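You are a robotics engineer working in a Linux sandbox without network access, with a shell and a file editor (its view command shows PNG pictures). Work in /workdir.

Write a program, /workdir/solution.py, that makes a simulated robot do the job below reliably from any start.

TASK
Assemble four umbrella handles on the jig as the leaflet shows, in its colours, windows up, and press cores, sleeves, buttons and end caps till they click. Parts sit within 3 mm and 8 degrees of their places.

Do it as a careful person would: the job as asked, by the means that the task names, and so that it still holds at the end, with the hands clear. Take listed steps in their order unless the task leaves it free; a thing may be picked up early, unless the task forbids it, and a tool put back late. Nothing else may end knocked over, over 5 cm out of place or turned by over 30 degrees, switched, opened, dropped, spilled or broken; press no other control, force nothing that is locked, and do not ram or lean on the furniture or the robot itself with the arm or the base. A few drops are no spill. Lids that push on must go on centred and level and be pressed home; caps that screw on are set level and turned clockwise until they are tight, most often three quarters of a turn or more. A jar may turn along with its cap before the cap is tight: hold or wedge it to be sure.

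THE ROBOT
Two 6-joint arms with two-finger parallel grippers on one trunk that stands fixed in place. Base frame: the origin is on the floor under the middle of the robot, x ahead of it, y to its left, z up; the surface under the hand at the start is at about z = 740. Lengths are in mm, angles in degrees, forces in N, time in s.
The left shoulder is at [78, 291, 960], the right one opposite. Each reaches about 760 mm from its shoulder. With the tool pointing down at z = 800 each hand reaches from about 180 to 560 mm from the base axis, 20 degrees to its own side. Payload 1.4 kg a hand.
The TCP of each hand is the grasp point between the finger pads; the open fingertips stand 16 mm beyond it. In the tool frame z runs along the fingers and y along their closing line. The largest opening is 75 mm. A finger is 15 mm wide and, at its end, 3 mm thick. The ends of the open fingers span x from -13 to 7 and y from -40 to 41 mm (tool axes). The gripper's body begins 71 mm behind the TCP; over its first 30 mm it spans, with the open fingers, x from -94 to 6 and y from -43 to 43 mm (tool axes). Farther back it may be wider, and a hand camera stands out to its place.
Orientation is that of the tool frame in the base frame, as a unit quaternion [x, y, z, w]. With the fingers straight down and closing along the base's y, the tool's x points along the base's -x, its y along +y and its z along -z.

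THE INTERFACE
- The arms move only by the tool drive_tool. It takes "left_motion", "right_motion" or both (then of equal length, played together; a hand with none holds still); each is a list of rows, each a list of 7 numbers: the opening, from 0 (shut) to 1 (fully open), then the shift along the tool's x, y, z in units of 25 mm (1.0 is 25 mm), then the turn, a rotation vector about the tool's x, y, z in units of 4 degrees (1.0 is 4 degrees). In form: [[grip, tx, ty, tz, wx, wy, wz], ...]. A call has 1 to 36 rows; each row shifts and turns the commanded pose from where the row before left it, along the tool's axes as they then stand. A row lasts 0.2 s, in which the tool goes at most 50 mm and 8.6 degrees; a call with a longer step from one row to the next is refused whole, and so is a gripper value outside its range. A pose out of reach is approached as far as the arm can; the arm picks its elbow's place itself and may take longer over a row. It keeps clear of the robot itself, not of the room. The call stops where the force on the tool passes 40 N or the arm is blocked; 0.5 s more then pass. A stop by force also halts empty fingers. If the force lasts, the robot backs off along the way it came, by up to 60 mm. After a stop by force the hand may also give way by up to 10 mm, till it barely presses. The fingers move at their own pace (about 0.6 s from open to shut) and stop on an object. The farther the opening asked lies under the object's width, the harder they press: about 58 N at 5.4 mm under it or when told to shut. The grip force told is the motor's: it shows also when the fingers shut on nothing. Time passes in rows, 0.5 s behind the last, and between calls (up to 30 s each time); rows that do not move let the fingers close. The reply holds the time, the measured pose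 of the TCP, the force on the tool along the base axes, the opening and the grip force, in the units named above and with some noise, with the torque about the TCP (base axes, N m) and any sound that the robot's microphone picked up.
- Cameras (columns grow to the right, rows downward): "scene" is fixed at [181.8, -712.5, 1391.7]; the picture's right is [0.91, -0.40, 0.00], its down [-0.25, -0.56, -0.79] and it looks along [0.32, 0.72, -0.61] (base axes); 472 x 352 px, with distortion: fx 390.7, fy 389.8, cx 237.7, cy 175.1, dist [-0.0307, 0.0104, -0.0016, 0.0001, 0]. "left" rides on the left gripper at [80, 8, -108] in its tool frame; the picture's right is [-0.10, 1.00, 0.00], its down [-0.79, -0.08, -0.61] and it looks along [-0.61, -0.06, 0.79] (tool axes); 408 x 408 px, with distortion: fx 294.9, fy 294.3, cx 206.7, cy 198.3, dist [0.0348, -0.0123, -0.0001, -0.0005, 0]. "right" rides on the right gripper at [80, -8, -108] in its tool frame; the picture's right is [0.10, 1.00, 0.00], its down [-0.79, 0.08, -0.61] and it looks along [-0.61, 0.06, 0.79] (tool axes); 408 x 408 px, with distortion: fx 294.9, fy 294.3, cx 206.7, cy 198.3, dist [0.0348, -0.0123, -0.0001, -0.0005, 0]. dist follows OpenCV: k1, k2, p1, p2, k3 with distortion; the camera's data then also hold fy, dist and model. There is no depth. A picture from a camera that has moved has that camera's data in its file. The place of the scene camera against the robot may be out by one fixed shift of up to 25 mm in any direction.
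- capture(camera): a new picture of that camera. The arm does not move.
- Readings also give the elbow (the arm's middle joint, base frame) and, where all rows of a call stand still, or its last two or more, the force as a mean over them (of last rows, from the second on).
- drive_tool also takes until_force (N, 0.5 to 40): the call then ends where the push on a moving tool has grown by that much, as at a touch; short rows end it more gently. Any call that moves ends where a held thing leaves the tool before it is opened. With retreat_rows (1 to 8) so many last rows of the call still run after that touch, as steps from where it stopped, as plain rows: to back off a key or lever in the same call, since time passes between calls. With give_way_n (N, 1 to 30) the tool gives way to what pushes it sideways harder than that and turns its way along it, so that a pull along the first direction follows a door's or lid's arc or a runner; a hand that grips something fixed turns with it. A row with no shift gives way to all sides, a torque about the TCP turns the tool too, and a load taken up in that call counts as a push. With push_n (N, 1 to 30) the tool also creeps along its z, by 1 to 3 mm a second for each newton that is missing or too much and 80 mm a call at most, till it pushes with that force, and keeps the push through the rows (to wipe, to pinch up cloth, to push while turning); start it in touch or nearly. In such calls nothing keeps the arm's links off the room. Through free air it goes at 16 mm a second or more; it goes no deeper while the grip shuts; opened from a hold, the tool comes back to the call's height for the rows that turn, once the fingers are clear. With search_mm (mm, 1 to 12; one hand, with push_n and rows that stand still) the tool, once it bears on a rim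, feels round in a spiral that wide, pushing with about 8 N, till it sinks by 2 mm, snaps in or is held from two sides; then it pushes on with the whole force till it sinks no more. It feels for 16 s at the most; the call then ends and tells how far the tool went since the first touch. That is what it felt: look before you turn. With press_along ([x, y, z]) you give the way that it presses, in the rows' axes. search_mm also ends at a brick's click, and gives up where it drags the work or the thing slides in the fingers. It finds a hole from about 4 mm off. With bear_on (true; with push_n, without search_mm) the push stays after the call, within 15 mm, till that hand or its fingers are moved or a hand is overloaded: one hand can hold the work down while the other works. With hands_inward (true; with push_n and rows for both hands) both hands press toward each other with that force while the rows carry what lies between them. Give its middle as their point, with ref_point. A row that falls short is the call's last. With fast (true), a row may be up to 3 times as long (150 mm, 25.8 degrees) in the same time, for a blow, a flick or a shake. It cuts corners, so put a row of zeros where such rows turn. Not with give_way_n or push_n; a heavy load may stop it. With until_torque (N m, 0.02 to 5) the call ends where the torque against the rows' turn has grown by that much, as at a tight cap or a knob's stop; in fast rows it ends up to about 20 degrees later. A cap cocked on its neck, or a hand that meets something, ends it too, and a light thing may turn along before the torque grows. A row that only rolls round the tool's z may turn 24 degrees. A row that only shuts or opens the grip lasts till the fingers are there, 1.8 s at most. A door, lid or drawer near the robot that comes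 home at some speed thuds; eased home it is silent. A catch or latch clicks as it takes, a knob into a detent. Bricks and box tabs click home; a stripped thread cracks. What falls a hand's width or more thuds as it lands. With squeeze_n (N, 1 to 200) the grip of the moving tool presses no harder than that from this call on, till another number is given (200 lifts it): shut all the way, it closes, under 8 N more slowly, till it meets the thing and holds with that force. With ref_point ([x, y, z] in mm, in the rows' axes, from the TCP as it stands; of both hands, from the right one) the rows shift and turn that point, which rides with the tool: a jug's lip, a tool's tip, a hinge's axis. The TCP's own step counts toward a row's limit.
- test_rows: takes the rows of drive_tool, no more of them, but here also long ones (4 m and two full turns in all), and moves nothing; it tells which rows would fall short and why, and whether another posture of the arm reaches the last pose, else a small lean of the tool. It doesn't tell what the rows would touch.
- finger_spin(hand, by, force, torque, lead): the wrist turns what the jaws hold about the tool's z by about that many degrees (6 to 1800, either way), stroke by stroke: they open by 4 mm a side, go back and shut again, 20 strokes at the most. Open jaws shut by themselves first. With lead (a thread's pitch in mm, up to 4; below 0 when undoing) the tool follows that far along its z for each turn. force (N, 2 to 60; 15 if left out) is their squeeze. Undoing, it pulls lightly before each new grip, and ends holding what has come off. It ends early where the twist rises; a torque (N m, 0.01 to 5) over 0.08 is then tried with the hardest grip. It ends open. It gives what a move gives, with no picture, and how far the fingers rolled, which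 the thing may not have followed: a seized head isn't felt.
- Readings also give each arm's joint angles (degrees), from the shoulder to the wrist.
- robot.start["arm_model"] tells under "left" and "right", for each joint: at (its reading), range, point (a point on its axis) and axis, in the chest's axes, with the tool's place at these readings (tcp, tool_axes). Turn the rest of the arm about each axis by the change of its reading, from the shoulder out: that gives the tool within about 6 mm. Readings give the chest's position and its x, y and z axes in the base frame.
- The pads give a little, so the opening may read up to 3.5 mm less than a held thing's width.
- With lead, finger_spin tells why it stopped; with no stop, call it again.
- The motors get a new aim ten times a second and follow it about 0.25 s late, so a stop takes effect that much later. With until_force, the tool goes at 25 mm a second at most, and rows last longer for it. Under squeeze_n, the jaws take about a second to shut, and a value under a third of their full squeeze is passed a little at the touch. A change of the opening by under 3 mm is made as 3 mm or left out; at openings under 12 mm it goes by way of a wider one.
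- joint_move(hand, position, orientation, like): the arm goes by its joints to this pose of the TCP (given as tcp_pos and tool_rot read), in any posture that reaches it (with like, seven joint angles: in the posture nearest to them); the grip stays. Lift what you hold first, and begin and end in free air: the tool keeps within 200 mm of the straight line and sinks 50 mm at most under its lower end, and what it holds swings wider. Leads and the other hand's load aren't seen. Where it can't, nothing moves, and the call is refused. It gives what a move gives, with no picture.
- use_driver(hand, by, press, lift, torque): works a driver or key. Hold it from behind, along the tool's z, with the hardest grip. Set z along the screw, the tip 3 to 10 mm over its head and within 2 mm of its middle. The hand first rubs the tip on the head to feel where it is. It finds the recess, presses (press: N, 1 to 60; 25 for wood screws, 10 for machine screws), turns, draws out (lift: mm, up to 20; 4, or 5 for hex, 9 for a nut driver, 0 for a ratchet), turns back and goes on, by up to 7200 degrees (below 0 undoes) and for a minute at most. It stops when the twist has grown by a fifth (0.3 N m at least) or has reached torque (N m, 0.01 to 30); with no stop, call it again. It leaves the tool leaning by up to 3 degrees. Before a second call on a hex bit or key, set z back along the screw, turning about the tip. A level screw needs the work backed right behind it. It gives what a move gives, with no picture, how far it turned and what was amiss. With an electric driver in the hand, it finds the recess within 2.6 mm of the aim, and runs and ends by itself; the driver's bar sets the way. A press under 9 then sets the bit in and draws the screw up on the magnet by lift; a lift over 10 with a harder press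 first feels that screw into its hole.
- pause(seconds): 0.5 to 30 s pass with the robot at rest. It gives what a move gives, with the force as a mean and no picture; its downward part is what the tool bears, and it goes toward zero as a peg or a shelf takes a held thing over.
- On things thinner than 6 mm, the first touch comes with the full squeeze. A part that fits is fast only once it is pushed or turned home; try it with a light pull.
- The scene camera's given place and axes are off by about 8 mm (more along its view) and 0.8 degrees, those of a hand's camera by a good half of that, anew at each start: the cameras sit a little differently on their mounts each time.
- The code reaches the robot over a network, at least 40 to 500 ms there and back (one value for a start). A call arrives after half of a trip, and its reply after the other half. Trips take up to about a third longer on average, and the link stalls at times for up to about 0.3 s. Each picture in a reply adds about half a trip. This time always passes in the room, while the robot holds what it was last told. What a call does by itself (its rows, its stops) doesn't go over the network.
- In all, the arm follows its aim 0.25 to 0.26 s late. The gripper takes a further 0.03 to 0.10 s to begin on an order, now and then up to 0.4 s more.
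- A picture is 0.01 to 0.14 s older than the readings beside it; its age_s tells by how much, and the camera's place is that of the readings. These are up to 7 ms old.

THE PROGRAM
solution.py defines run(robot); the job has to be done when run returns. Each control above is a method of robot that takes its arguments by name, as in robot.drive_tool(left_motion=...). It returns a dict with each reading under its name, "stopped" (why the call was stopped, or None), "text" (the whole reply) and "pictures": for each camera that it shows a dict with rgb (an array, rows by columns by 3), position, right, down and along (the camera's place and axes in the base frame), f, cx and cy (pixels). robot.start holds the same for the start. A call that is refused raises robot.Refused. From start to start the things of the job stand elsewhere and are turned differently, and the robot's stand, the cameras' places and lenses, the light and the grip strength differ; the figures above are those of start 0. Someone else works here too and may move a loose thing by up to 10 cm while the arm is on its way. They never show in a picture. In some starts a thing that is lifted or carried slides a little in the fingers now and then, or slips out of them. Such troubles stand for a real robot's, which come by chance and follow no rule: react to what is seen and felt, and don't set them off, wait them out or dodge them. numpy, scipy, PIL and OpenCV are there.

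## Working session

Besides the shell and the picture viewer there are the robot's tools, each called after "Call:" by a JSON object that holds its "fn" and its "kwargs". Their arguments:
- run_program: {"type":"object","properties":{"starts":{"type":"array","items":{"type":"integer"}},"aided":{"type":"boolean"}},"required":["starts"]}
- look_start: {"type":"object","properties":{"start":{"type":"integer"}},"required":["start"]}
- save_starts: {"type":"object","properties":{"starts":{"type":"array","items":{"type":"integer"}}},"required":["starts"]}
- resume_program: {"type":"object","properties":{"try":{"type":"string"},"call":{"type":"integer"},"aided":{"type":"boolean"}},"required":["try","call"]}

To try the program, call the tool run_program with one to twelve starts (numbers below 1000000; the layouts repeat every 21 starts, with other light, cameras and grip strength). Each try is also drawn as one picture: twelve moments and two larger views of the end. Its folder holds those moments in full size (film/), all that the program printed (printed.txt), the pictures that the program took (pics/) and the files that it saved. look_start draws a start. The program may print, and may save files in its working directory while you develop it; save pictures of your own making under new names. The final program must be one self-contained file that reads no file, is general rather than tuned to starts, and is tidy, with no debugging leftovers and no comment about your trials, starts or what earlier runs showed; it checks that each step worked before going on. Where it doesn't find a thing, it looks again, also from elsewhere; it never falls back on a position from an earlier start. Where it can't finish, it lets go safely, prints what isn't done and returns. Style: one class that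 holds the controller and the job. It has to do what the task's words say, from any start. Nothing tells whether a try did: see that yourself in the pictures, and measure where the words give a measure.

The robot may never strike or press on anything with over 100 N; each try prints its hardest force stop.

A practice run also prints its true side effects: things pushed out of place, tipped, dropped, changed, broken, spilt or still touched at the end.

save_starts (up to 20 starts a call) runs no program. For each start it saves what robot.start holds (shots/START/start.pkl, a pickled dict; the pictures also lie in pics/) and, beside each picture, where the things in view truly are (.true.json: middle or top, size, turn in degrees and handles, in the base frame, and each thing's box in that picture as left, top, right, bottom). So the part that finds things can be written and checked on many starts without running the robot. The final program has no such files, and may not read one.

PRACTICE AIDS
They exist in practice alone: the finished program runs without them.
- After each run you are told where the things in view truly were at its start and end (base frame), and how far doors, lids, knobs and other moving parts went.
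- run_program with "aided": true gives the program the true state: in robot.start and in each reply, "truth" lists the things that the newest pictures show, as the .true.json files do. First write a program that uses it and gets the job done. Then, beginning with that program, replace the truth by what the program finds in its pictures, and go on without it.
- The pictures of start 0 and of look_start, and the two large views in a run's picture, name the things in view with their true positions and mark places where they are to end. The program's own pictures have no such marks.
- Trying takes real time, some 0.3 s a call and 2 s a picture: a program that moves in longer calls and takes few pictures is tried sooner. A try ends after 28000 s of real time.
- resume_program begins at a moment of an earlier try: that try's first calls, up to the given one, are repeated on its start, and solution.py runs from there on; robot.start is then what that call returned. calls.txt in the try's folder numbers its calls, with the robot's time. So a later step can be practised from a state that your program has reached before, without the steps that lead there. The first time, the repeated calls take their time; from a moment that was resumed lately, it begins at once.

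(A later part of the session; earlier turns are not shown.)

```bash
cd /workdir && cat src/e_move.py src/f_find.py
```

```text
    def links(self, hand):
        arm = self.arms[hand]
        return arm.joints - flex(arm.command - arm.joints)

    def strain(self, hand, joints, force):
        """How far the commands have to lead the joints for the tool to push with a force (base axes)."""
        pose, jacobian = forward(hand, joints)
        return np.degrees(np.degrees(jacobian[:3].T @ pose[:3, :3].T @ force) / 1000 / STIFFNESS)

    def steer(self, hand, goals, pace=1., share=1., **options):
        """Takes the links through joint angles: each command leads by the friction of the way its joint goes."""
        now, commands = self.links(hand), []
        lead = np.clip(self.arms[hand].command - now, *FRICTION[::-1])
        for goal in goals:
            moves = np.abs(goal - now) > .04
            lag = FRICTION.mean(0) + share * np.sign(goal - now) * (FRICTION[0] - FRICTION.mean(0))
            fresh = np.where(moves, lag + flex(lag), lead)
            if pace < .5 and np.abs(fresh - lead).max() > .4:
                commands.append((now + .85 * fresh + .15 * lead, 1.))
            now, lead = np.where(moves, goal, now), fresh
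            commands.append((now + lead, pace))
        return self.drive({hand: commands}, 1, **options)

    def step(self, hand, steps):
        """Turns some links by a little, and learns how much lead that took."""
        arm, start, way = self.arms[hand], self.links(hand), np.sign(steps)
        lag = base = np.where(way > 0, *arm.step_lag)
        for _ in range(2):
            lag = base + STEP_GAIN * np.clip(start + steps + flex(lag) - arm.joints, -1, 1)
        lag = np.where(way == 0, np.clip(arm.command - arm.joints, *(.9 * STEP_LAG[::-1])), lag)
        command = start + steps + flex(lag) + lag
        if self.drive({hand: [(command + way * KICK, 1.), (command, 1.)]}):
            raise RuntimeError('the arm met something on its way')
        short = start + steps - self.links(hand)
        arm.step_lag = np.clip(arm.step_lag + .4 * short * (way * [[1], [-1]] > 0), STEP_LAG - .35, STEP_LAG + .35)

    def route(self, hand, poses, step=12.):
        """The joint angles along straight lines from where the tool is through these poses."""
        points = [self.tool(hand)]
        for goal in poses:
            start = points[-1]
            way = untwist(inv(start) @ goal)
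            count = int(max(norm(way[:3]), 3 * norm(way[3:])) / step) + 1
            points += [start @ twist(way * (i + 1) / count) for i in range(count)]
        goals, room = self.angles(hand, np.array(points[1:]))
        if room.min() < -8:
            raise RuntimeError('a pose is out of reach')
        return goals

    def move(self, hand, poses, pace=1., **options):
        """Moves the tool along straight lines through free air."""
        if self.steer(hand, self.route(hand, poses, max(45 * pace, 6)), pace, share=.9 if pace < .5 else .6, **options):
            raise RuntimeError('the arm met something on its way')

    def lowest(self, hand, pose):
        arm = self.arms[hand]
        points = [hand_points(arm.gap)] + ([apply(arm.grip, solid) for solid in arm.held.kind.shape.solids] if arm.held else [])
        return apply(pose, np.vstack(points))[:, 2].min()

    def above(self, hand, pose):
        """The pose raised over everything on the table, and drawn in as far as the arm's reach asks."""
        pose = shift(z=max(0, SAFE_HEIGHT - self.lowest(hand, pose))) @ pose
        inward = unit((base_of(hand) - pose)[:3, 3] * (1, 1, 0))
        poses = np.array([shift(*inward * length) @ pose for length in range(0, 61, 5)])
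        return poses[np.argmax(np.minimum(self.angles(hand, poses)[1], 0))]

    def travel(self, hand, goal):
        """Goes to a pose over the top of everything on the table."""
        up, over = self.above(hand, self.tool(hand)), self.above(hand, goal)
        ends = self.angles(hand, np.array([up, over]))[0]
        poses = [up] * int(up[2, 3] > self.tool(hand)[2, 3] + 3)
        if self.arms[hand].adrift:
            self.move(hand, [up], .5)
            self.take_command(hand, ends[0])
            poses = []
        count = int(np.abs(ends[1] - ends[0]).max() / 7) + 1
        for part in np.arange(1, count) / count:
            pose = up @ inv(forward(hand, ends[0])[0]) @ forward(hand, ends[0] + part * (ends[1] - ends[0]))[0]
            pose[2, 3] += max(up[2, 3] + part * (over[2, 3] - up[2, 3]) - pose[2, 3], SAFE_HEIGHT - self.lowest(hand, pose))
            poses.append(pose)
        self.move(hand, poses + [over] + [goal] * int(over[2, 3] > goal[2, 3]))

    def park(self, hand):
        if norm((self.tool(hand) - around(hand, 260, 25, 950))[:3, 3]) > 40:
            self.travel(hand, around(hand, 260, 25, 950))

    def make_room(self, hand):
        self.park(HANDS[hand == 'left'])

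    def settle(self, hand, goal, tolerance, point=np.eye(4), tries=6):
        """Brings a frame that rides with the tool to a goal, moving only the joints that help; gives the miss."""
        arm, tolerance = self.arms[hand], np.array(tolerance, float)
        for attempt in range(tries + 1):
            miss = untwist(inv(self.tool(hand) @ point) @ goal) / tolerance
            if norm(miss) < 1 or attempt == tries:
                return norm(miss)
            jacobian = adjoint(inv(point)) @ forward(hand, arm.joints)[1] / tolerance[:, None]
            options = []
            for chosen in np.array(list(product((0, 1), repeat=6))[1:]):
                slopes = jacobian * chosen
                steps = np.linalg.solve(slopes.T @ slopes + .05 * np.eye(6), slopes.T @ miss) * chosen
                options.append((norm(miss - slopes @ steps) ** 2 + .4 * norm(slopes * SCATTER) ** 2, steps))
            self.step(hand, min(options, key=lambda option: option[0])[1])

    def strongest(self, hand, joints, axes, slant):
        """The greatest push along the first of three axes, if it may slant by so much to spare the wrist."""
        angles = np.radians(np.arange(0, 360, 15))
        ways = np.c_[np.ones(len(angles)), slant * np.sin(angles), slant * np.cos(angles)] @ axes
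        forces = np.array([way * MOST_LAG / np.abs(self.strain(hand, joints, way)).max() for way in ways])
        force = forces[np.argmax(forces @ axes[0])]
        return force * min(1, MOST_FORCE / norm(force))

    def neutral(self, hand):
        """The command that holds the arm where it is, with no push."""
        return self.links(hand) + FRICTION.mean(0)

    def nudge(self, hand, axes, along, across):
        """Pushes lightly along the first of three axes while a side force goes round, so that an edge slips in."""
        joints = self.arms[hand].joints
        pose, jacobian = forward(hand, joints)
        steps = np.linalg.solve(jacobian, np.r_[axes[0] @ pose[:3, :3], 0, 0, 0])
        command = self.neutral(hand) + np.clip(steps / .05, -.8, .8) * (FRICTION[0] - FRICTION.mean(0)) * (STIFFNESS > 50)
        forces = [(along, across * np.sin(a), across * np.cos(a)) for a in np.radians(np.arange(0, 361, 45))] + [(along, 0, 0)]
        self.drive({hand: [(command + self.strain(hand, joints, force @ axes), .5) for force in forces]})

    def press(self, hand, axes):
        """Pushes ever harder along the first of three axes till the part clicks; tells whether it did."""
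        joints, start, command, clicks = self.arms[hand].joints, self.tool(hand), self.neutral(hand), self.clicks
        straight, *slanted = (self.strongest(hand, joints, axes, slant) for slant in (0, .1, .2, .3, .4))
        for force in [straight * size / norm(straight) for size in np.r_[3, np.arange(6, norm(straight), 2)]] + [straight] + slanted:
            stop = self.drive({hand: [(command + self.strain(hand, joints, force), .6)]})
            self.force = axes @ force
            if stop or self.clicks > clicks or norm(self.tool(hand)[:3, 3] - start[:3, 3]) > 10:
                break
        self.drive({hand: [(self.neutral(hand), 1.)]})
        return self.clicks > clicks

    def set_fingers(self, hand, opening, **options):
        self.arms[hand].opening = opening
        self.drive({hand: []}, 1, **options)
        return self.arms[hand].gap

    # ------------------------------------------------------------------------------ finding things

    def loose(self, kind=None, colour=None):
        return [thing for thing in self.things
                if thing.slot is None and kind in (None, thing.kind.name) and colour in (None, thing.colour)]

    def forget(self, things):
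        self.things = [thing for thing in self.things if not any(thing is other for other in things)]

    def wanted(self, kind, colour):
        """How many parts of a kind and colour are neither on the jig nor known to lie anywhere."""
        return kind.colours.count(colour) - sum(thing.kind is kind and thing.colour == colour for thing in self.things)

    def surroundings(self, skip=None):
        """Everything known to stand on the table, but one thing."""
        return combine([(thing.pose, thing.kind.shape) for thing in self.loose() if thing is not skip]
                       + [(fixture.pose, fixture.shape) for fixture in self.fixtures] + [(self.jig, self.work)])

    def sweep(self):
        """Pictures of the whole table from both hands, each time from other places."""
        views, swing = [], (0, 10, -4, 17)[self.sweeps % 4]
        self.sweeps += 1
        for hand, arm in self.arms.items():
            arm.opening = 75.
            self.park(hand)
        for radius, bearing, height, pitch, roll in SWEEP:
            self.drive({hand: [(inverse(hand, around(hand, radius, bearing + swing, height, pitch, roll))[0], 1.)] for hand in HANDS}, 1)
            views += [self.look(hand) for hand in HANDS]
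        return views

    def viewpoints(self, place, count, hands=HANDS, skip=None):
        """A hand, and tool poses from which its camera sees a place from near by and from different sides."""
        scene, options = self.surroundings(skip), []
        poses = np.array([shift(*place) @ rotation @ shift(10 + .1 * back, 0, -105 - back) for rotation in OUTLOOKS for back in (0, 30)])
        poses = poses[apply(poses, hand_points(75))[..., 2].min(1) > SAFE_HEIGHT - 8]
        for hand in hands:
            lines = (poses @ self.arms[hand].camera)[:, :3, 3] - place
            costs = self.awkwardness(hand, poses) / 2 + ((np.degrees(np.arccos(unit(lines)[:, 2])) - 30) / 20) ** 2
            costs += norm(lines, axis=1) / 40 + self.chance.uniform(0, .6, len(poses))
            for depth in (0, 6):
                costs += 5 * hidden(lines, scene.planes @ shift(*place + (0, 0, 3 - depth)), -.5)
            chosen, total = [], 0
            for _ in range(count):
                best = np.argmin(costs)
                chosen, total = chosen + [poses[best]] * int(np.isfinite(costs[best])), total + costs[best]
                costs += 8 * np.exp(-(norm(unit(lines) - unit(lines[best]), axis=1) / .4) ** 2)
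            options.append((total, hand, chosen))
        return min(options, key=lambda option: option[0])[1:]

    def look_at(self, place, count=1, hands=HANDS, skip=None):
        hand, poses = self.viewpoints(place, count, hands, skip)
        self.make_room(hand)
        self.arms[hand].opening, views = 75., []
        for pose in poses:
            self.travel(hand, pose)
            views.append(self.look(hand))
        return views

    def calibrate(self, views):
        """Calibrates cameras and arms on the fingers and the jig; gives the further views that it took."""
        more = []
        for hand, side in zip(HANDS, (1, -1)):
            own = [view for view in views if view.hand == hand]
            self.calibrate_camera(hand, own[:7])
            self.balance_colours(hand, own)
            sights = 0
            for x, y in ((-15, 60), (-15, -20), (-60, 20), (50, 60), (-15, 130), (-100, 60)):
                for view in self.look_at(apply(self.jig, (x, side * y, 0)), 2, [hand]) if sights < 4 else []:
                    sights += self.sight_jig(view) if sights else self.find_jig(view)
                    more.append(view)
            if not sights and not any(self.find_jig(view) for view in own[::-1]):
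                raise RuntimeError('the jig is not to be seen')
        return more

    def survey(self):
        """Finds all the parts that are not yet on the jig."""
        views = self.sweep()
        if self.sweeps == 1:
            views += self.calibrate(views)
        for x, y in ((45, 110), (45, 0), (45, -110), (-25, -80), (-25, 80)):
            views += self.look_at(apply(self.jig, (x, y, -32)))
        for view in views:
            self.place_view(view)
        self.take_stock(views)

    def take_stock(self, views):
        self.forget(self.loose())
        self.map_table(views)
        for kind in sorted(self.kinds.values(), key=lambda kind: -kind.area[1] - 1000 * kind.round):
            for colour in dict.fromkeys(kind.colours):
                self.things += self.spot(views, kind, colour, self.wanted(kind, colour), .3)

    def inspect(self, thing):
        """Looks closely at where a thing should be; gives it as it lies there or near by, or None."""
        self.forget([thing])
        views = self.look_at(thing.pose[:3, 3], 2)
        for fixture in self.fixtures:
            if views and len(fixture.shape.edges) and (np.abs(apply(inv(fixture.pose), thing.pose[:3, 3])) < (65, 145, 30)).all():
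                fixture.pose = (self.find_tray(views[:1], fixture.pose) or fixture).pose
        found = self.spot(views, thing.kind, thing.colour, 1, .55, thing.pose[:3, 3])
        self.things += found
        if not found:
            self.blanks.append(thing)
        return found[0] if found else None

    def map_table(self, views):
        """Works out where the table is bare, and where the holders and the leaflet stand."""
        votes = {name: np.zeros(CELLS.shape[:2]) for name in ('seen', 'table', 'wood', 'white')}
        for view in views:
            pixels, seen = in_sight(view, CELLS)
            tones = sample(view.tone, pixels)
            for name in votes:
                votes[name] += seen if name == 'seen' else seen & painted(tones, name)
        self.bare = cv2.morphologyEx(np.uint8(votes['table'] > .35 * votes['seen']), cv2.MORPH_OPEN, np.ones((5, 5)))
        self.top = cv2.convexHull(np.float32(CELLS[self.bare > 0, :2]))
        wood = (votes['wood'] > .5 * votes['seen']) & (votes['seen'] > 1)
        behind = (apply(inv(self.jig), CELLS)[..., 0] > 50) & (votes['table'] < 1) & (votes['white'] > .5 * votes['seen'])
        self.wood, self.fixtures = CELLS[wood], []
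        for mask, rise in ((wood, (0, 0, 10)), (behind, (100, 0, 280))):
            count, labels = cv2.connectedComponents(cv2.morphologyEx(np.uint8(mask), cv2.MORPH_OPEN, np.ones((3, 3))))
            for cells in (CELLS[labels == label, :2] for label in range(1, count)):
                if len(cells) > 120:
                    centre, size, angle = cv2.minAreaRect(np.float32(cells))
                    pose = shift(*centre, TABLE + 10) @ turn('z', angle + 90 * (size[0] > size[1]))
                    foot = np.insert(cv2.convexHull(np.float32(cells))[:, 0], 2, TABLE, axis=1)
                    foot = foot if len(foot) < 9 else np.insert(cv2.boxPoints((centre, size, angle)), 2, TABLE, axis=1)
                    tray = abs(min(size) - 86) < 9 and self.find_tray(views, pose)
                    self.fixtures.append(tray or Record(pose=np.eye(4), shape=plain([np.vstack([foot, foot + rise])])))

    @staticmethod
    def find_tray(views, guess):
        """The holder with two rails if it stands near a pose, else None."""
        model, doubt = tray_shape(), spread([4, 4, 2], [.5, .5, 2])
        near = sorted(views, key=lambda view: np.abs(apply(inv(view.pose), guess[:3, 3]) - (0, -40, 200)) @ (1, 1, .5))[:2]
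        fits = [(fit(sharpen(view), model, inv(view.pose) @ guess @ turn('z', flip), doubt, reach=12, widths=(4, 3, 2, 1.4, 1)), view)
                for view in near for flip in (0, 180)]
        result, view = max(fits, key=lambda pair: pair[0].quality * pair[0].support ** .2)
        return Record(pose=view.pose @ result.pose, shape=model) if result.quality > .6 else None

    def floor(self, kind, place):
        """The height of what a part would lie on at a place; a round part hides most of its holder."""
        if kind.round:
            return TABLE + 10 * (np.sum(norm((self.wood - place)[:, :2], axis=1) < 55) > 40)
        heights = TABLE + np.arange(0, 26.)
        ground = combine([(fixture.pose, fixture.shape) for fixture in self.fixtures] + [(self.jig, PLATE)])
        return heights[distance(np.c_[np.tile(place[:2], (len(heights), 1)), heights - .5], ground) <= 0].max()

    def spot(self, views, kind, colour, count, least, near=None):
        """Up to so many parts of a kind and colour that these views show with at least some score, the likeliest first."""
        scene, masks, groups, things = self.surroundings(), [patches(view, colour) for view in views] * (count > 0), [], []
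        level, size = apply(kind.rests[0], kind.middle)[2], np.sqrt(kind.area[1])

        def exposed(view, place):
            points = apply(inv(view.pose), [place + (0, 0, 4)])
            return in_sight(view, place)[1] and not hidden(points, scene.planes @ view.pose, -1)[0]

        def votes(group):
            place = group[0].place
            return len(group) - sum(exposed(view, place) and not cv2.getRectSubPix(np.uint8(mask), (17, 17), in_sight(view, place)[0]).any()
                                    for view, mask in zip(views, masks))

        found = [blob for view, mask in zip(views, masks) for blob in blobs(view, mask, TABLE + 5 + level, *kind.area)]
        for blob in sorted(found, key=lambda blob: blob.range):
            blob.floor = self.floor(kind, blob.place)
            blob.place = on_level(blob.view, blob.pixel, blob.floor + level)[0]
            inside = cv2.pointPolygonTest(self.top, tuple(blob.place[:2]), True) > 4
            if inside and (near is None or norm(blob.place - near) < 130) and exposed(blob.view, blob.place):
                group = next((group for group in groups if norm(group[0].place - blob.place) < 9 + size / 4), None)
                if group is None:
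                    groups.append([blob])
                elif all(other.view is not blob.view for other in group):
                    group.append(blob)
        for vote, group in sorted(((votes(group), group) for group in groups), key=lambda pair: -pair[0])[:2 * count + 5]:
            if vote > 0:
                score, pose = identify(kind, group[:3], group[0].floor, kind.rests + kind.leaning * int(group[0].floor > TABLE + 9))
                score += .025 * min(vote - 3, 2) - (0 if near is None else min(norm((pose[:3, 3] - near)[:2]) / 200, .2))
                score -= .15 * sum(near is None and blank.kind is kind and norm((blank.pose - pose)[:3, 3]) < 15 for blank in self.blanks)
                things.append(Record(kind=kind, colour=colour, pose=pose, slot=None, score=score,
                                     doubt=upright_doubt(pose, (4, 4, 2.5), (2, 2, 4))))
        chosen = []
        for thing in sorted(things, key=lambda thing: -thing.score):
            if thing.score > least and all(norm((thing.pose - other.pose)[:3, 3]) > .7 * size for other in chosen):
                chosen.append(thing)
        return chosen[:count]
```

```bash
cd /workdir && cat src/g_plan.py src/h_handle.py
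```

```text
    # ------------------------------------------------------------------------------ choosing grasps

    def seat(self, kind, slot, back=0.):
        return self.jig @ shift(y=PEGS[slot]) @ shift(*(kind.seat - back * kind.way))

    def way_up(self, hand, poses):
        """How the tool leaves poses, for each mm of height: straight up if the arm reaches so, else along the fingers."""
        upright = self.angles(hand, shift(z=55) @ poses)[1] > -1
        return np.where(upright[..., None], (0., 0, 1), poses[..., :3, 2] / np.minimum(poses[..., 2:3, 2], -.4))

    def crowding(self, hand, poses, openings, scene):
        """The cost of how near to other things the hand comes at poses and on its way down to them."""
        points = hand_points(openings) @ np.swapaxes(poses[:, :3, :3], 1, 2) + poses[:, None, :3, 3]
        gaps = distance(points + np.multiply.outer((0, 11, 24), self.way_up(hand, poses)[:, None]), scene)
        worst = (gaps - np.minimum(.05 * (16 - SKIN[:, 2]), 5)).min((0, 2))
        return np.where(worst < 0, np.inf, .3 * np.maximum(0, 3.5 - worst) ** 2)

    def awkwardness(self, hand, poses):
        """The cost of tool poses for an arm: near its limits, near the trunk, or leaning sideways."""
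        low = np.minimum(poses[..., 2, :] @ (100, 0, -116, 1), poses[..., 2, :] @ (-94, 0, -68, 1)) < TABLE + 5
        costs, possible = np.full(low.shape, np.inf), ~low & (poses[..., 2, 2] < -.4) & (np.abs(poses[..., 2, 1]) < .62)
        poses = poses[possible]
        backed = [self.angles(hand, pose)[1] for pose in (poses, shift(z=45) @ poses, poses @ shift(z=-50))]
        room = np.minimum(backed[0], np.maximum(backed[1] + 4, backed[2] + 2))
        camera, body = poses @ (80, 0, -108, 1), poses @ (-38, 0, -53, 1)
        gaps = [norm(np.maximum(centre[:, [0, 2]] - TRUNK_EDGE, 0), axis=1) - radius for centre, radius in ((camera, 29), (body, 77))]
        gap = np.min(gaps + [norm(camera[:, :2] - base_of(hand)[:2, 3], axis=1) - 87], axis=0)
        cost = (np.maximum(14 - room, 0) / 8) ** 2 + (np.maximum(30 - gap, 0) / 10) ** 2 + (poses[:, 2, 1] / .33) ** 2
        costs[possible] = np.where((room < 1) | (gap < 8), np.inf, cost)
        return costs

    def distrust(self, poses):
        """The cost of tool poses that are like those of grasps which came to nothing."""
        return sum(8 * np.exp(-(((poses - failure)[:, :3] / (.4, .4, .4, 15)) ** 2).sum((1, 2))) for failure in self.failures)

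    def plan(self, thing, grasps, targets, extra=0.):
        """The cheapest of some grasps that takes a thing to one of the target poses, or None."""
        scene, best, limit = self.surroundings(thing), None, 60.
        for hand, symmetry in product(HANDS, grasps.symmetries):
            start = thing.pose @ symmetry
            poses = start @ grasps.poses
            costs = grasps.costs + self.awkwardness(hand, poses) + self.distrust(poses)
            for batch in np.array_split(np.argsort(costs), len(costs) // 200 + 1):
                batch = batch[costs[batch] + np.min(extra) < limit]
                if not len(batch):
                    break
                crowding = np.array([self.crowding(hand, poses[batch], grasps.widths[batch] + play, scene) + (14 - play) / 5
                                     for play in (14, 8)])
                for cost, narrow, number in sorted(zip(costs[batch] + crowding.min(0), crowding.argmin(0), batch)):
                    if cost + np.min(extra) >= limit:
                        break
                    ends, width = targets @ grasps.poses[number], grasps.widths[number]
                    totals = cost + self.awkwardness(hand, ends) + extra
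                    rows = np.argsort(totals)[:3]
                    if totals[rows[0]] < limit:
                        total = (totals[rows] + self.crowding(hand, shift(z=4) @ ends[rows], width + 8, scene)).min()
                        if total < limit:
                            limit, best = total - .1, Record(cost=total, hand=hand, symmetry=symmetry, start=start, width=width,
                                                             grasp=grasps.poses[number], opening=width + 14 - 6 * narrow)
        return best

    def in_the_way(self, place, margin=0.):
        """Whether a place is where the handles will be, or behind them."""
        x, y, _ = apply(inv(self.jig), place)
        return -122 - margin < x < 140 and abs(y) < 160 + margin

    def shortlist(self, places, rest, grasps, goals, extra):
        """The best poses for a part that lies so at one of some places, with the cost of taking it on to a goal."""
        poses = np.array([shift(*place[:2], TABLE) @ turn('z', yaw) @ rest for place in places for yaw in range(-180, 180, 15)])
        onward = np.full(len(poses), 30.)
        for hand, symmetry in product(HANDS, grasps.symmetries[:4]):
            heights = (rest @ symmetry @ grasps.poses)[:, 2]
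            usable = np.flatnonzero((heights[:, 2] < -.62) & (np.abs(heights[:, 1]) < .4) & (heights @ (0, 0, 16, 1) > 3))
            costs = grasps.costs[usable] + (self.awkwardness(hand, goals[:, None] @ grasps.poses[usable]) + extra[:, None]).min(0)
            for cost, number in sorted(zip(costs, usable))[:6]:
                if cost < onward.min() + 3:
                    onward = np.minimum(onward, cost + self.awkwardness(hand, poses @ symmetry @ grasps.poses[number]))
        best = np.argsort(onward + self.chance.uniform(0, 2, len(poses)))[:150]
        return poses[best], onward[best]

    def stopovers(self, thing, slot):
        """Poses on the bare table for a thing, and the cost of going on from each: upright ones, then ones as it lies now."""
        kind, scene = thing.kind, self.surroundings(thing)
        room = 3 * cv2.distanceTransform(np.pad(self.bare, 1), cv2.DIST_L2, 3)[1:-1, 1:-1]
        need = 26 + .45 * np.sqrt(kind.area[1])
        ring = need * np.vstack([arc(0, radius, count=12)[:, [1, 2, 0]] for radius in (.3, .65, 1)])
        places = [place for place in CELLS[:150:9, ::9][room[:150:9, ::9] > .7 * need]
                  if not self.in_the_way(place, need - 15) and distance(place + ring, scene).min() > 4]
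        if not places:
            raise RuntimeError('there is no room on the table')
        poses, onward = self.shortlist(places, kind.rests[0], kind.fitting, self.seat(kind, slot, kind.short)[None], np.zeros(1))
        targets = np.vstack([poses @ inv(kind.rests[0]) @ tilt for tilt in kind.tilts])
        extra = np.concatenate([onward] + [onward + 3] * (len(kind.tilts) - 1))
        rest = frame(thing.pose[:3, :3])
        rest[2, 3] = -apply(rest, np.vstack(kind.shape.solids))[:, 2].min()
        if max((rest @ symmetry)[2, 2] for symmetry in kind.grasps.symmetries) > .95:
            return (targets, extra), (poses @ turn('x', 180 * (rest[2, 2] < 0)), onward)
        poses, onward = self.shortlist(places, rest, kind.grasps, targets[::5], extra[::5])
        return (np.vstack([targets, poses]), np.r_[extra, onward + 5]), (poses, onward + 5)

    def plan_stopover(self, thing, slot):
        """The best way to put a thing down elsewhere: a plan or None, with its targets and their costs."""
        square, rough = self.stopovers(thing, slot)
        options = [(self.plan(thing, thing.kind.grasps, *square), *square)]
        if not thing.kind.round and not (options[0][0] and options[0][0].cost < rough[1].min() + 9):
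            grasps = grasp_set(rough_grasps(thing.kind.shape, thing.pose), [np.eye(4)])
            options.append((self.plan(thing, grasps, *rough), *rough))
        return min(options, key=lambda option: option[0].cost if option[0] else np.inf)

    # ------------------------------------------------------------------------------ taking and putting down

    def blockers(self, view, skip=None):
        """The planes of the held part and of the loose things near the camera, in its frame."""
        arm, planes = self.arms[view.hand], [np.zeros((0, 20, 4))]
        for thing in self.loose():
            pose = inv(arm.camera) @ arm.grip if thing is arm.held else inv(view.pose) @ thing.pose
            if thing is not skip and norm(pose[:3, 3]) < 260:
                planes.append(thing.kind.shape.planes @ inv(pose))
        return np.vstack(planes)

    def locate(self, thing, view):
        """Corrects a thing's pose by a view; gives the fit's quality."""
        guess, doubt = inv(view.pose) @ thing.pose, thing.doubt + spread(.7, .3)
        reach = min(30, 2.5 * np.sqrt(np.trace(doubt[:3, :3])) * view.lens['f'] / guess[2, 3])
        result = fit(sharpen(view, *thing.kind.contrast), thing.kind.shape, guess, doubt, self.blockers(view, thing), reach)
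        thing.pose, thing.doubt = view.pose @ result.pose, inv(inv(doubt) + result.information / 4)
        return result.quality

    def note_grip(self, hand, thing, grasp):
        """Works out how a part sits in the fingers that have just shut on it and squared it."""
        arm = self.arms[hand]
        grip = inv(self.tool(hand)) @ thing.pose
        if thing.kind.round:
            axis = grip[:3, 0]
            correction = np.cross(axis, unit(axis * (1, 0, 1)))
            turns = np.diag([.7, 1., .7]) ** 2 + 9 * np.outer(axis, axis)
        else:
            correction = np.cross(grip[:3, :3] @ grasp[:3, 1], (0, 1, 0))
            turns = np.diag([.8, 1.5, .8]) ** 2
        grip[:3, :3] = cv2.Rodrigues(correction)[0] @ grip[:3, :3]
        grip[1, 3] = inv(grasp)[1, 3]
        doubt, back = spread([1.2, .35, 1.2], 0), adjoint(frame(grip[:3, :3].T))
        doubt[3:, 3:] = turns
        arm.held, arm.grip, arm.grip_quality = thing, grip, .6
        arm.first_grip, arm.grip_doubt = grip, back @ doubt @ back.T

    def check_grip(self, view):
        """Corrects where the held part sits in the fingers, also after a slide."""
        arm = self.arms[view.hand]
        if arm.gap < 4:
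            raise RuntimeError('the %s has slipped out of the fingers' % arm.held.kind.name)
        kind, guess = arm.held.kind, inv(arm.camera) @ arm.first_grip
        sharp = sharpen(view, *kind.contrast)
        result = fit(sharp, kind.shape, guess, arm.grip_doubt, widths=(2.5, 2, 1.4, 1, 1), start=inv(arm.camera) @ arm.grip)
        if result.quality < .8 * arm.grip_quality:
            back = adjoint(frame(arm.grip[:3, :3].T))
            slid = fit(sharp, kind.shape, guess, back @ spread([3, .5, 3], [1.5, 7, 1.5]) @ back.T + 4 * arm.grip_doubt,
                       reach=16, widths=(4, 3, 2, 1.4, 1, 1))
            shares = [coloured(view, option.pose, kind.patch, arm.held.colour) for option in (result, slid)]
            if slid.quality > result.quality + .12 and shares[1] > shares[0] - .02:
                result, arm.first_grip = slid, arm.camera @ slid.pose
                arm.grip_doubt = arm.grip_doubt + spread(.5, .5)
        arm.grip, arm.grip_quality = arm.camera @ result.pose, (arm.grip_quality + result.quality) / 2
        return result.quality

    def pick(self, thing, plan, exact):
        """Takes a part; for an exact grasp the fingers have to find it as wide as it should be."""
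        hand, arm, back = plan.hand, self.arms[plan.hand], adjoint(inv(plan.symmetry))
        thing.pose, thing.doubt = plan.start, back @ thing.doubt @ back.T
        self.failures.append(plan.start @ plan.grasp)
        self.make_room(hand)
        arm.opening = min(75, plan.width + 30)
        up = self.way_up(hand, plan.start @ plan.grasp)
        self.travel(hand, shift(*55 * up) @ thing.pose @ plan.grasp)
        qualities = []
        for height, opening, pace in ((26, arm.opening, .4), (2, plan.opening, .2)):
            qualities.append(self.locate(thing, self.look(hand)))
            if max(qualities) < .3:
                raise RuntimeError('the %s is not where it was seen' % thing.kind.name)
            arm.opening = opening
            self.move(hand, [shift(*height * up) @ thing.pose @ plan.grasp], pace)
        self.locate(thing, self.look(hand))
        if self.settle(hand, thing.pose @ plan.grasp, (1.2, 1, .8, 2.5, 2.5, 2.5)) > 5:
            raise RuntimeError('the fingers do not get round the ' + thing.kind.name)
        gap = self.set_fingers(hand, 0)
        if gap < 4 or exact and not -3.5 < gap - plan.width < 1.2:
            self.set_fingers(hand, plan.opening)
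            raise RuntimeError('the fingers missed the ' + thing.kind.name)
        self.note_grip(hand, thing, plan.grasp)
        self.move(hand, [shift(*35 * up) @ self.tool(hand)], .3)
        self.check_grip(self.look(hand))
        self.failures.pop()

    def let_go(self, hand):
        """Opens the fingers a little and lifts them off the part."""
        arm = self.arms[hand]
        thing, arm.held = arm.held, None
        thing.pose = self.tool(hand) @ arm.grip
        self.drive({hand: [(self.neutral(hand), 1.)]})
        self.set_fingers(hand, arm.gap + 9)
        arm.opening += 8 * thing.kind.round
        self.move(hand, [shift(*30 * self.way_up(hand, self.tool(hand))) @ self.tool(hand)], .3)

    def put_down(self, hand, targets, extra):
        """Puts the held part down at the best of some poses, or else where it came from."""
        arm = self.arms[hand]
        scene, poses = self.surroundings(arm.held), np.vstack([targets, [arm.held.pose]]) @ inv(arm.grip)
        costs = np.r_[self.awkwardness(hand, poses[:-1]) + extra, 50]
        best = np.argsort(costs)[:15]
        goal = poses[best[np.argmin(costs[best] + np.minimum(self.crowding(hand, shift(z=1) @ poses[best], arm.gap + 9, scene), 15))]]
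        self.travel(hand, shift(z=20) @ goal)
        self.move(hand, [shift(z=6) @ goal], .2)
        self.settle(hand, shift(z=5) @ goal, (3, 3, 3, 3, 3, 4), tries=2)
        self.move(hand, [shift(z=-4) @ goal], .1)
        self.let_go(hand)

    # ------------------------------------------------------------------------------ fitting

    def sight(self, hand):
        """Measures the held part and the jig in one picture."""
        view = self.look(hand)
        self.check_grip(view)
        self.sight_jig(view, self.blockers(view))

    def offset(self, hand, slot):
        """How far the held part's nose is before its place at the seat, and how far to each side."""
        arm = self.arms[hand]
        kind = arm.held.kind
        nose = apply(inv(self.seat(kind, slot)) @ self.tool(hand) @ arm.grip, kind.way * kind.nose) - kind.way * kind.nose
        return -nose @ kind.way, nose[kind.way == 0]

    def aim(self, hand, slot, back, aside=(0, 0)):
        """The tool's pose that has the held part so far before its seat."""
        arm, place = self.arms[hand], np.zeros(3)
        place[arm.held.kind.way == 0] = aside
        return self.seat(arm.held.kind, slot, back) @ shift(*place) @ inv(arm.grip)

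    def axes(self, kind):
        """The way a kind of part goes in, and the two directions across it."""
        return np.array([kind.way, *np.eye(3)[kind.way == 0]]) @ self.jig[:3, :3].T

    def slide(self, hand, slot, goal):
        """Moves the tool slowly toward a pose; gives how far before its seat the held part then is."""
        if self.steer(hand, self.route(hand, [goal], 4), .1):
            raise RuntimeError('the arm met something on its way')
        return self.offset(hand, slot)[0]

    def tap(self, hand, slot):
        """Moves the held part straight on till a little beyond where it meets its mate."""
        kind = self.arms[hand].held.kind
        length = self.offset(hand, slot)[0] - kind.entry + 5
        return self.slide(hand, slot, shift(*self.axes(kind)[0] * length) @ self.tool(hand))

    def note_touch(self, hand, excess):
        """The held part touched so much sooner than expected, so it sits that much farther along the camera's line of sight."""
        arm = self.arms[hand]
        sight, way = (arm.grip - arm.camera)[:3, 3], self.axes(arm.held.kind)[0] @ self.tool(hand)[:3, :3]
        arm.first_grip = arm.grip = shift(*sight * np.clip(excess, -3, 3) / (sight @ way)) @ arm.grip
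        arm.grip_doubt = spread(.15, .7)

    def enter(self, hand, slot, belief):
        """Feels the held part into its mate, each time where that is likeliest after the misses so far."""
        arm = self.arms[hand]
        kind = arm.held.kind

        def passes(aside):
            return 1 / (1 + (norm((ASIDES - aside[..., None, :]) / kind.play, axis=-1) / .9) ** 6)

        nose, inside = shift(*kind.way * kind.nose), kind.entry - min(3.2, .65 * kind.entry)
        for attempt in range(12):
            aside = ASIDES[np.argmax(passes(ASIDES) @ belief)]
            self.move(hand, [self.aim(hand, slot, kind.entry + 3, aside)], .2)
            for _ in range(1 + (attempt == 0)):
                if attempt % 3 == 0:
                    self.sight(hand)
                self.settle(hand, self.aim(hand, slot, kind.entry + 2, aside) @ arm.grip @ nose, kind.tolerance, arm.grip @ nose, 3)
            places = [self.offset(hand, slot)[1]]
            left = self.tap(hand, slot)
            places.append(self.offset(hand, slot)[1])
            if left > inside or kind.name == 'button':
                self.nudge(hand, self.axes(kind), 2.2, 1.3)
            places = np.array([np.mean(places, axis=0), places[1], self.offset(hand, slot)[1]])
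            belief *= np.prod(1 - .55 * passes(places), axis=0)
            if self.offset(hand, slot)[0] < inside:
                return aside
            if kind.name == 'catch' and attempt == 0:
                self.note_touch(hand, .7 * (left - kind.entry))
        raise RuntimeError('the %s does not go in' % kind.name)

    def advance(self, hand, slot, aside):
        """Slides the held part on as far as it goes, a sleeve riding high over the catch; tells whether it is at its seat."""
        kind, left, stalls = self.arms[hand].held.kind, self.offset(hand, slot)[0], 0
        while left > kind.short + 2.5 and stalls < 5:
            place = aside + np.array([.8 * (0, 0, 1, -1, 0)[stalls], kind.lift * (1 + .6 * stalls) * (left > 11)])
            before, left = left, self.slide(hand, slot, self.aim(hand, slot, max(left - 8, kind.short - 2), place))
            if left > max(before - 2, kind.short + 2.5):
                self.nudge(hand, self.axes(kind), 2.5 + .5 * stalls, 1.5 + 1.5 * stalls)
                left = self.offset(hand, slot)[0]
            if left > max(before - 1.5, kind.short + 2.5):
                stalls += 1
                if kind.lift and left > 6:
                    left = min(left, self.slide(hand, slot, self.aim(hand, slot, left + 3, place + (0, 1))))
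        return left < kind.short + 5

    def mount(self, hand, slot):
        """Puts the held part in its place and presses it till it clicks; a catch is dropped in."""
        thing = self.arms[hand].held
        kind, clicks = thing.kind, self.clicks
        self.travel(hand, shift(z=12) @ self.aim(hand, slot, kind.clear))
        self.sight(hand)
        if kind.round:
            self.move(hand, [self.aim(hand, slot, kind.clear)], .3)
        self.move(hand, [self.aim(hand, slot, kind.entry + 9, (-12 * (kind.name == 'button'), 0))], .25)
        self.sight(hand)
        if kind.name == 'button':
            self.move(hand, [self.aim(hand, slot, kind.entry + 3, (-12, 0))], .2)
            self.note_touch(hand, self.tap(hand, slot) - kind.entry)
            self.slide(hand, slot, shift(z=4) @ self.tool(hand))
        belief = (1 + ((ASIDES - kind.aside) ** 2).sum(1) / 2) ** -2.5
        for _ in range(3):
            if self.advance(hand, slot, self.enter(hand, slot, belief)):
                if kind.name == 'catch' or self.clicks > clicks or self.press(hand, self.axes(kind)):
                    break
        else:
            raise RuntimeError('the %s does not go home' % kind.name)
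        thing.slot = None if kind.name == 'catch' else slot
        self.let_go(hand)
        if kind.name == 'catch':
            self.check_catch(hand, thing, slot)

    def check_catch(self, hand, thing, slot):
        """Looks whether a catch has dropped to its seat, and taps it down if it stands too high."""
        for _ in range(3):
            view, seat = self.look(hand), self.seat(thing.kind, slot)
            self.sight_jig(view, thing.kind.shape.planes @ inv(inv(view.pose) @ seat))
            sharp, core = sharpen(view, *thing.kind.contrast), self.work.planes @ inv(inv(view.pose) @ self.jig)
            result = max((fit(sharp, thing.kind.shape, inv(view.pose) @ self.seat(thing.kind, slot, height), spread([.5, .7, 1.5], 2), core)
                          for height in (0, 3, 6, 9, 12)), key=lambda result: result.quality)
            height = apply(inv(self.seat(thing.kind, slot)), (view.pose @ result.pose)[:3, 3])[2]
            if coloured(view, result.pose, thing.kind.patch[-1:], 'beige') < .25:
                raise RuntimeError('the catch is not in its slot')
            if height < 2.5:
                thing.slot = slot
                return
            self.set_fingers(hand, 0)
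            rotation = frame(self.tool(hand)[:3, :3])
            for above, pace in ((height + 17, .25), (10, .1), (42, .3)):
                self.move(hand, [pinch(rotation, apply(seat, (0, 0, above)))], pace)
            self.set_fingers(hand, 40)
        raise RuntimeError('the catch does not go down')
```

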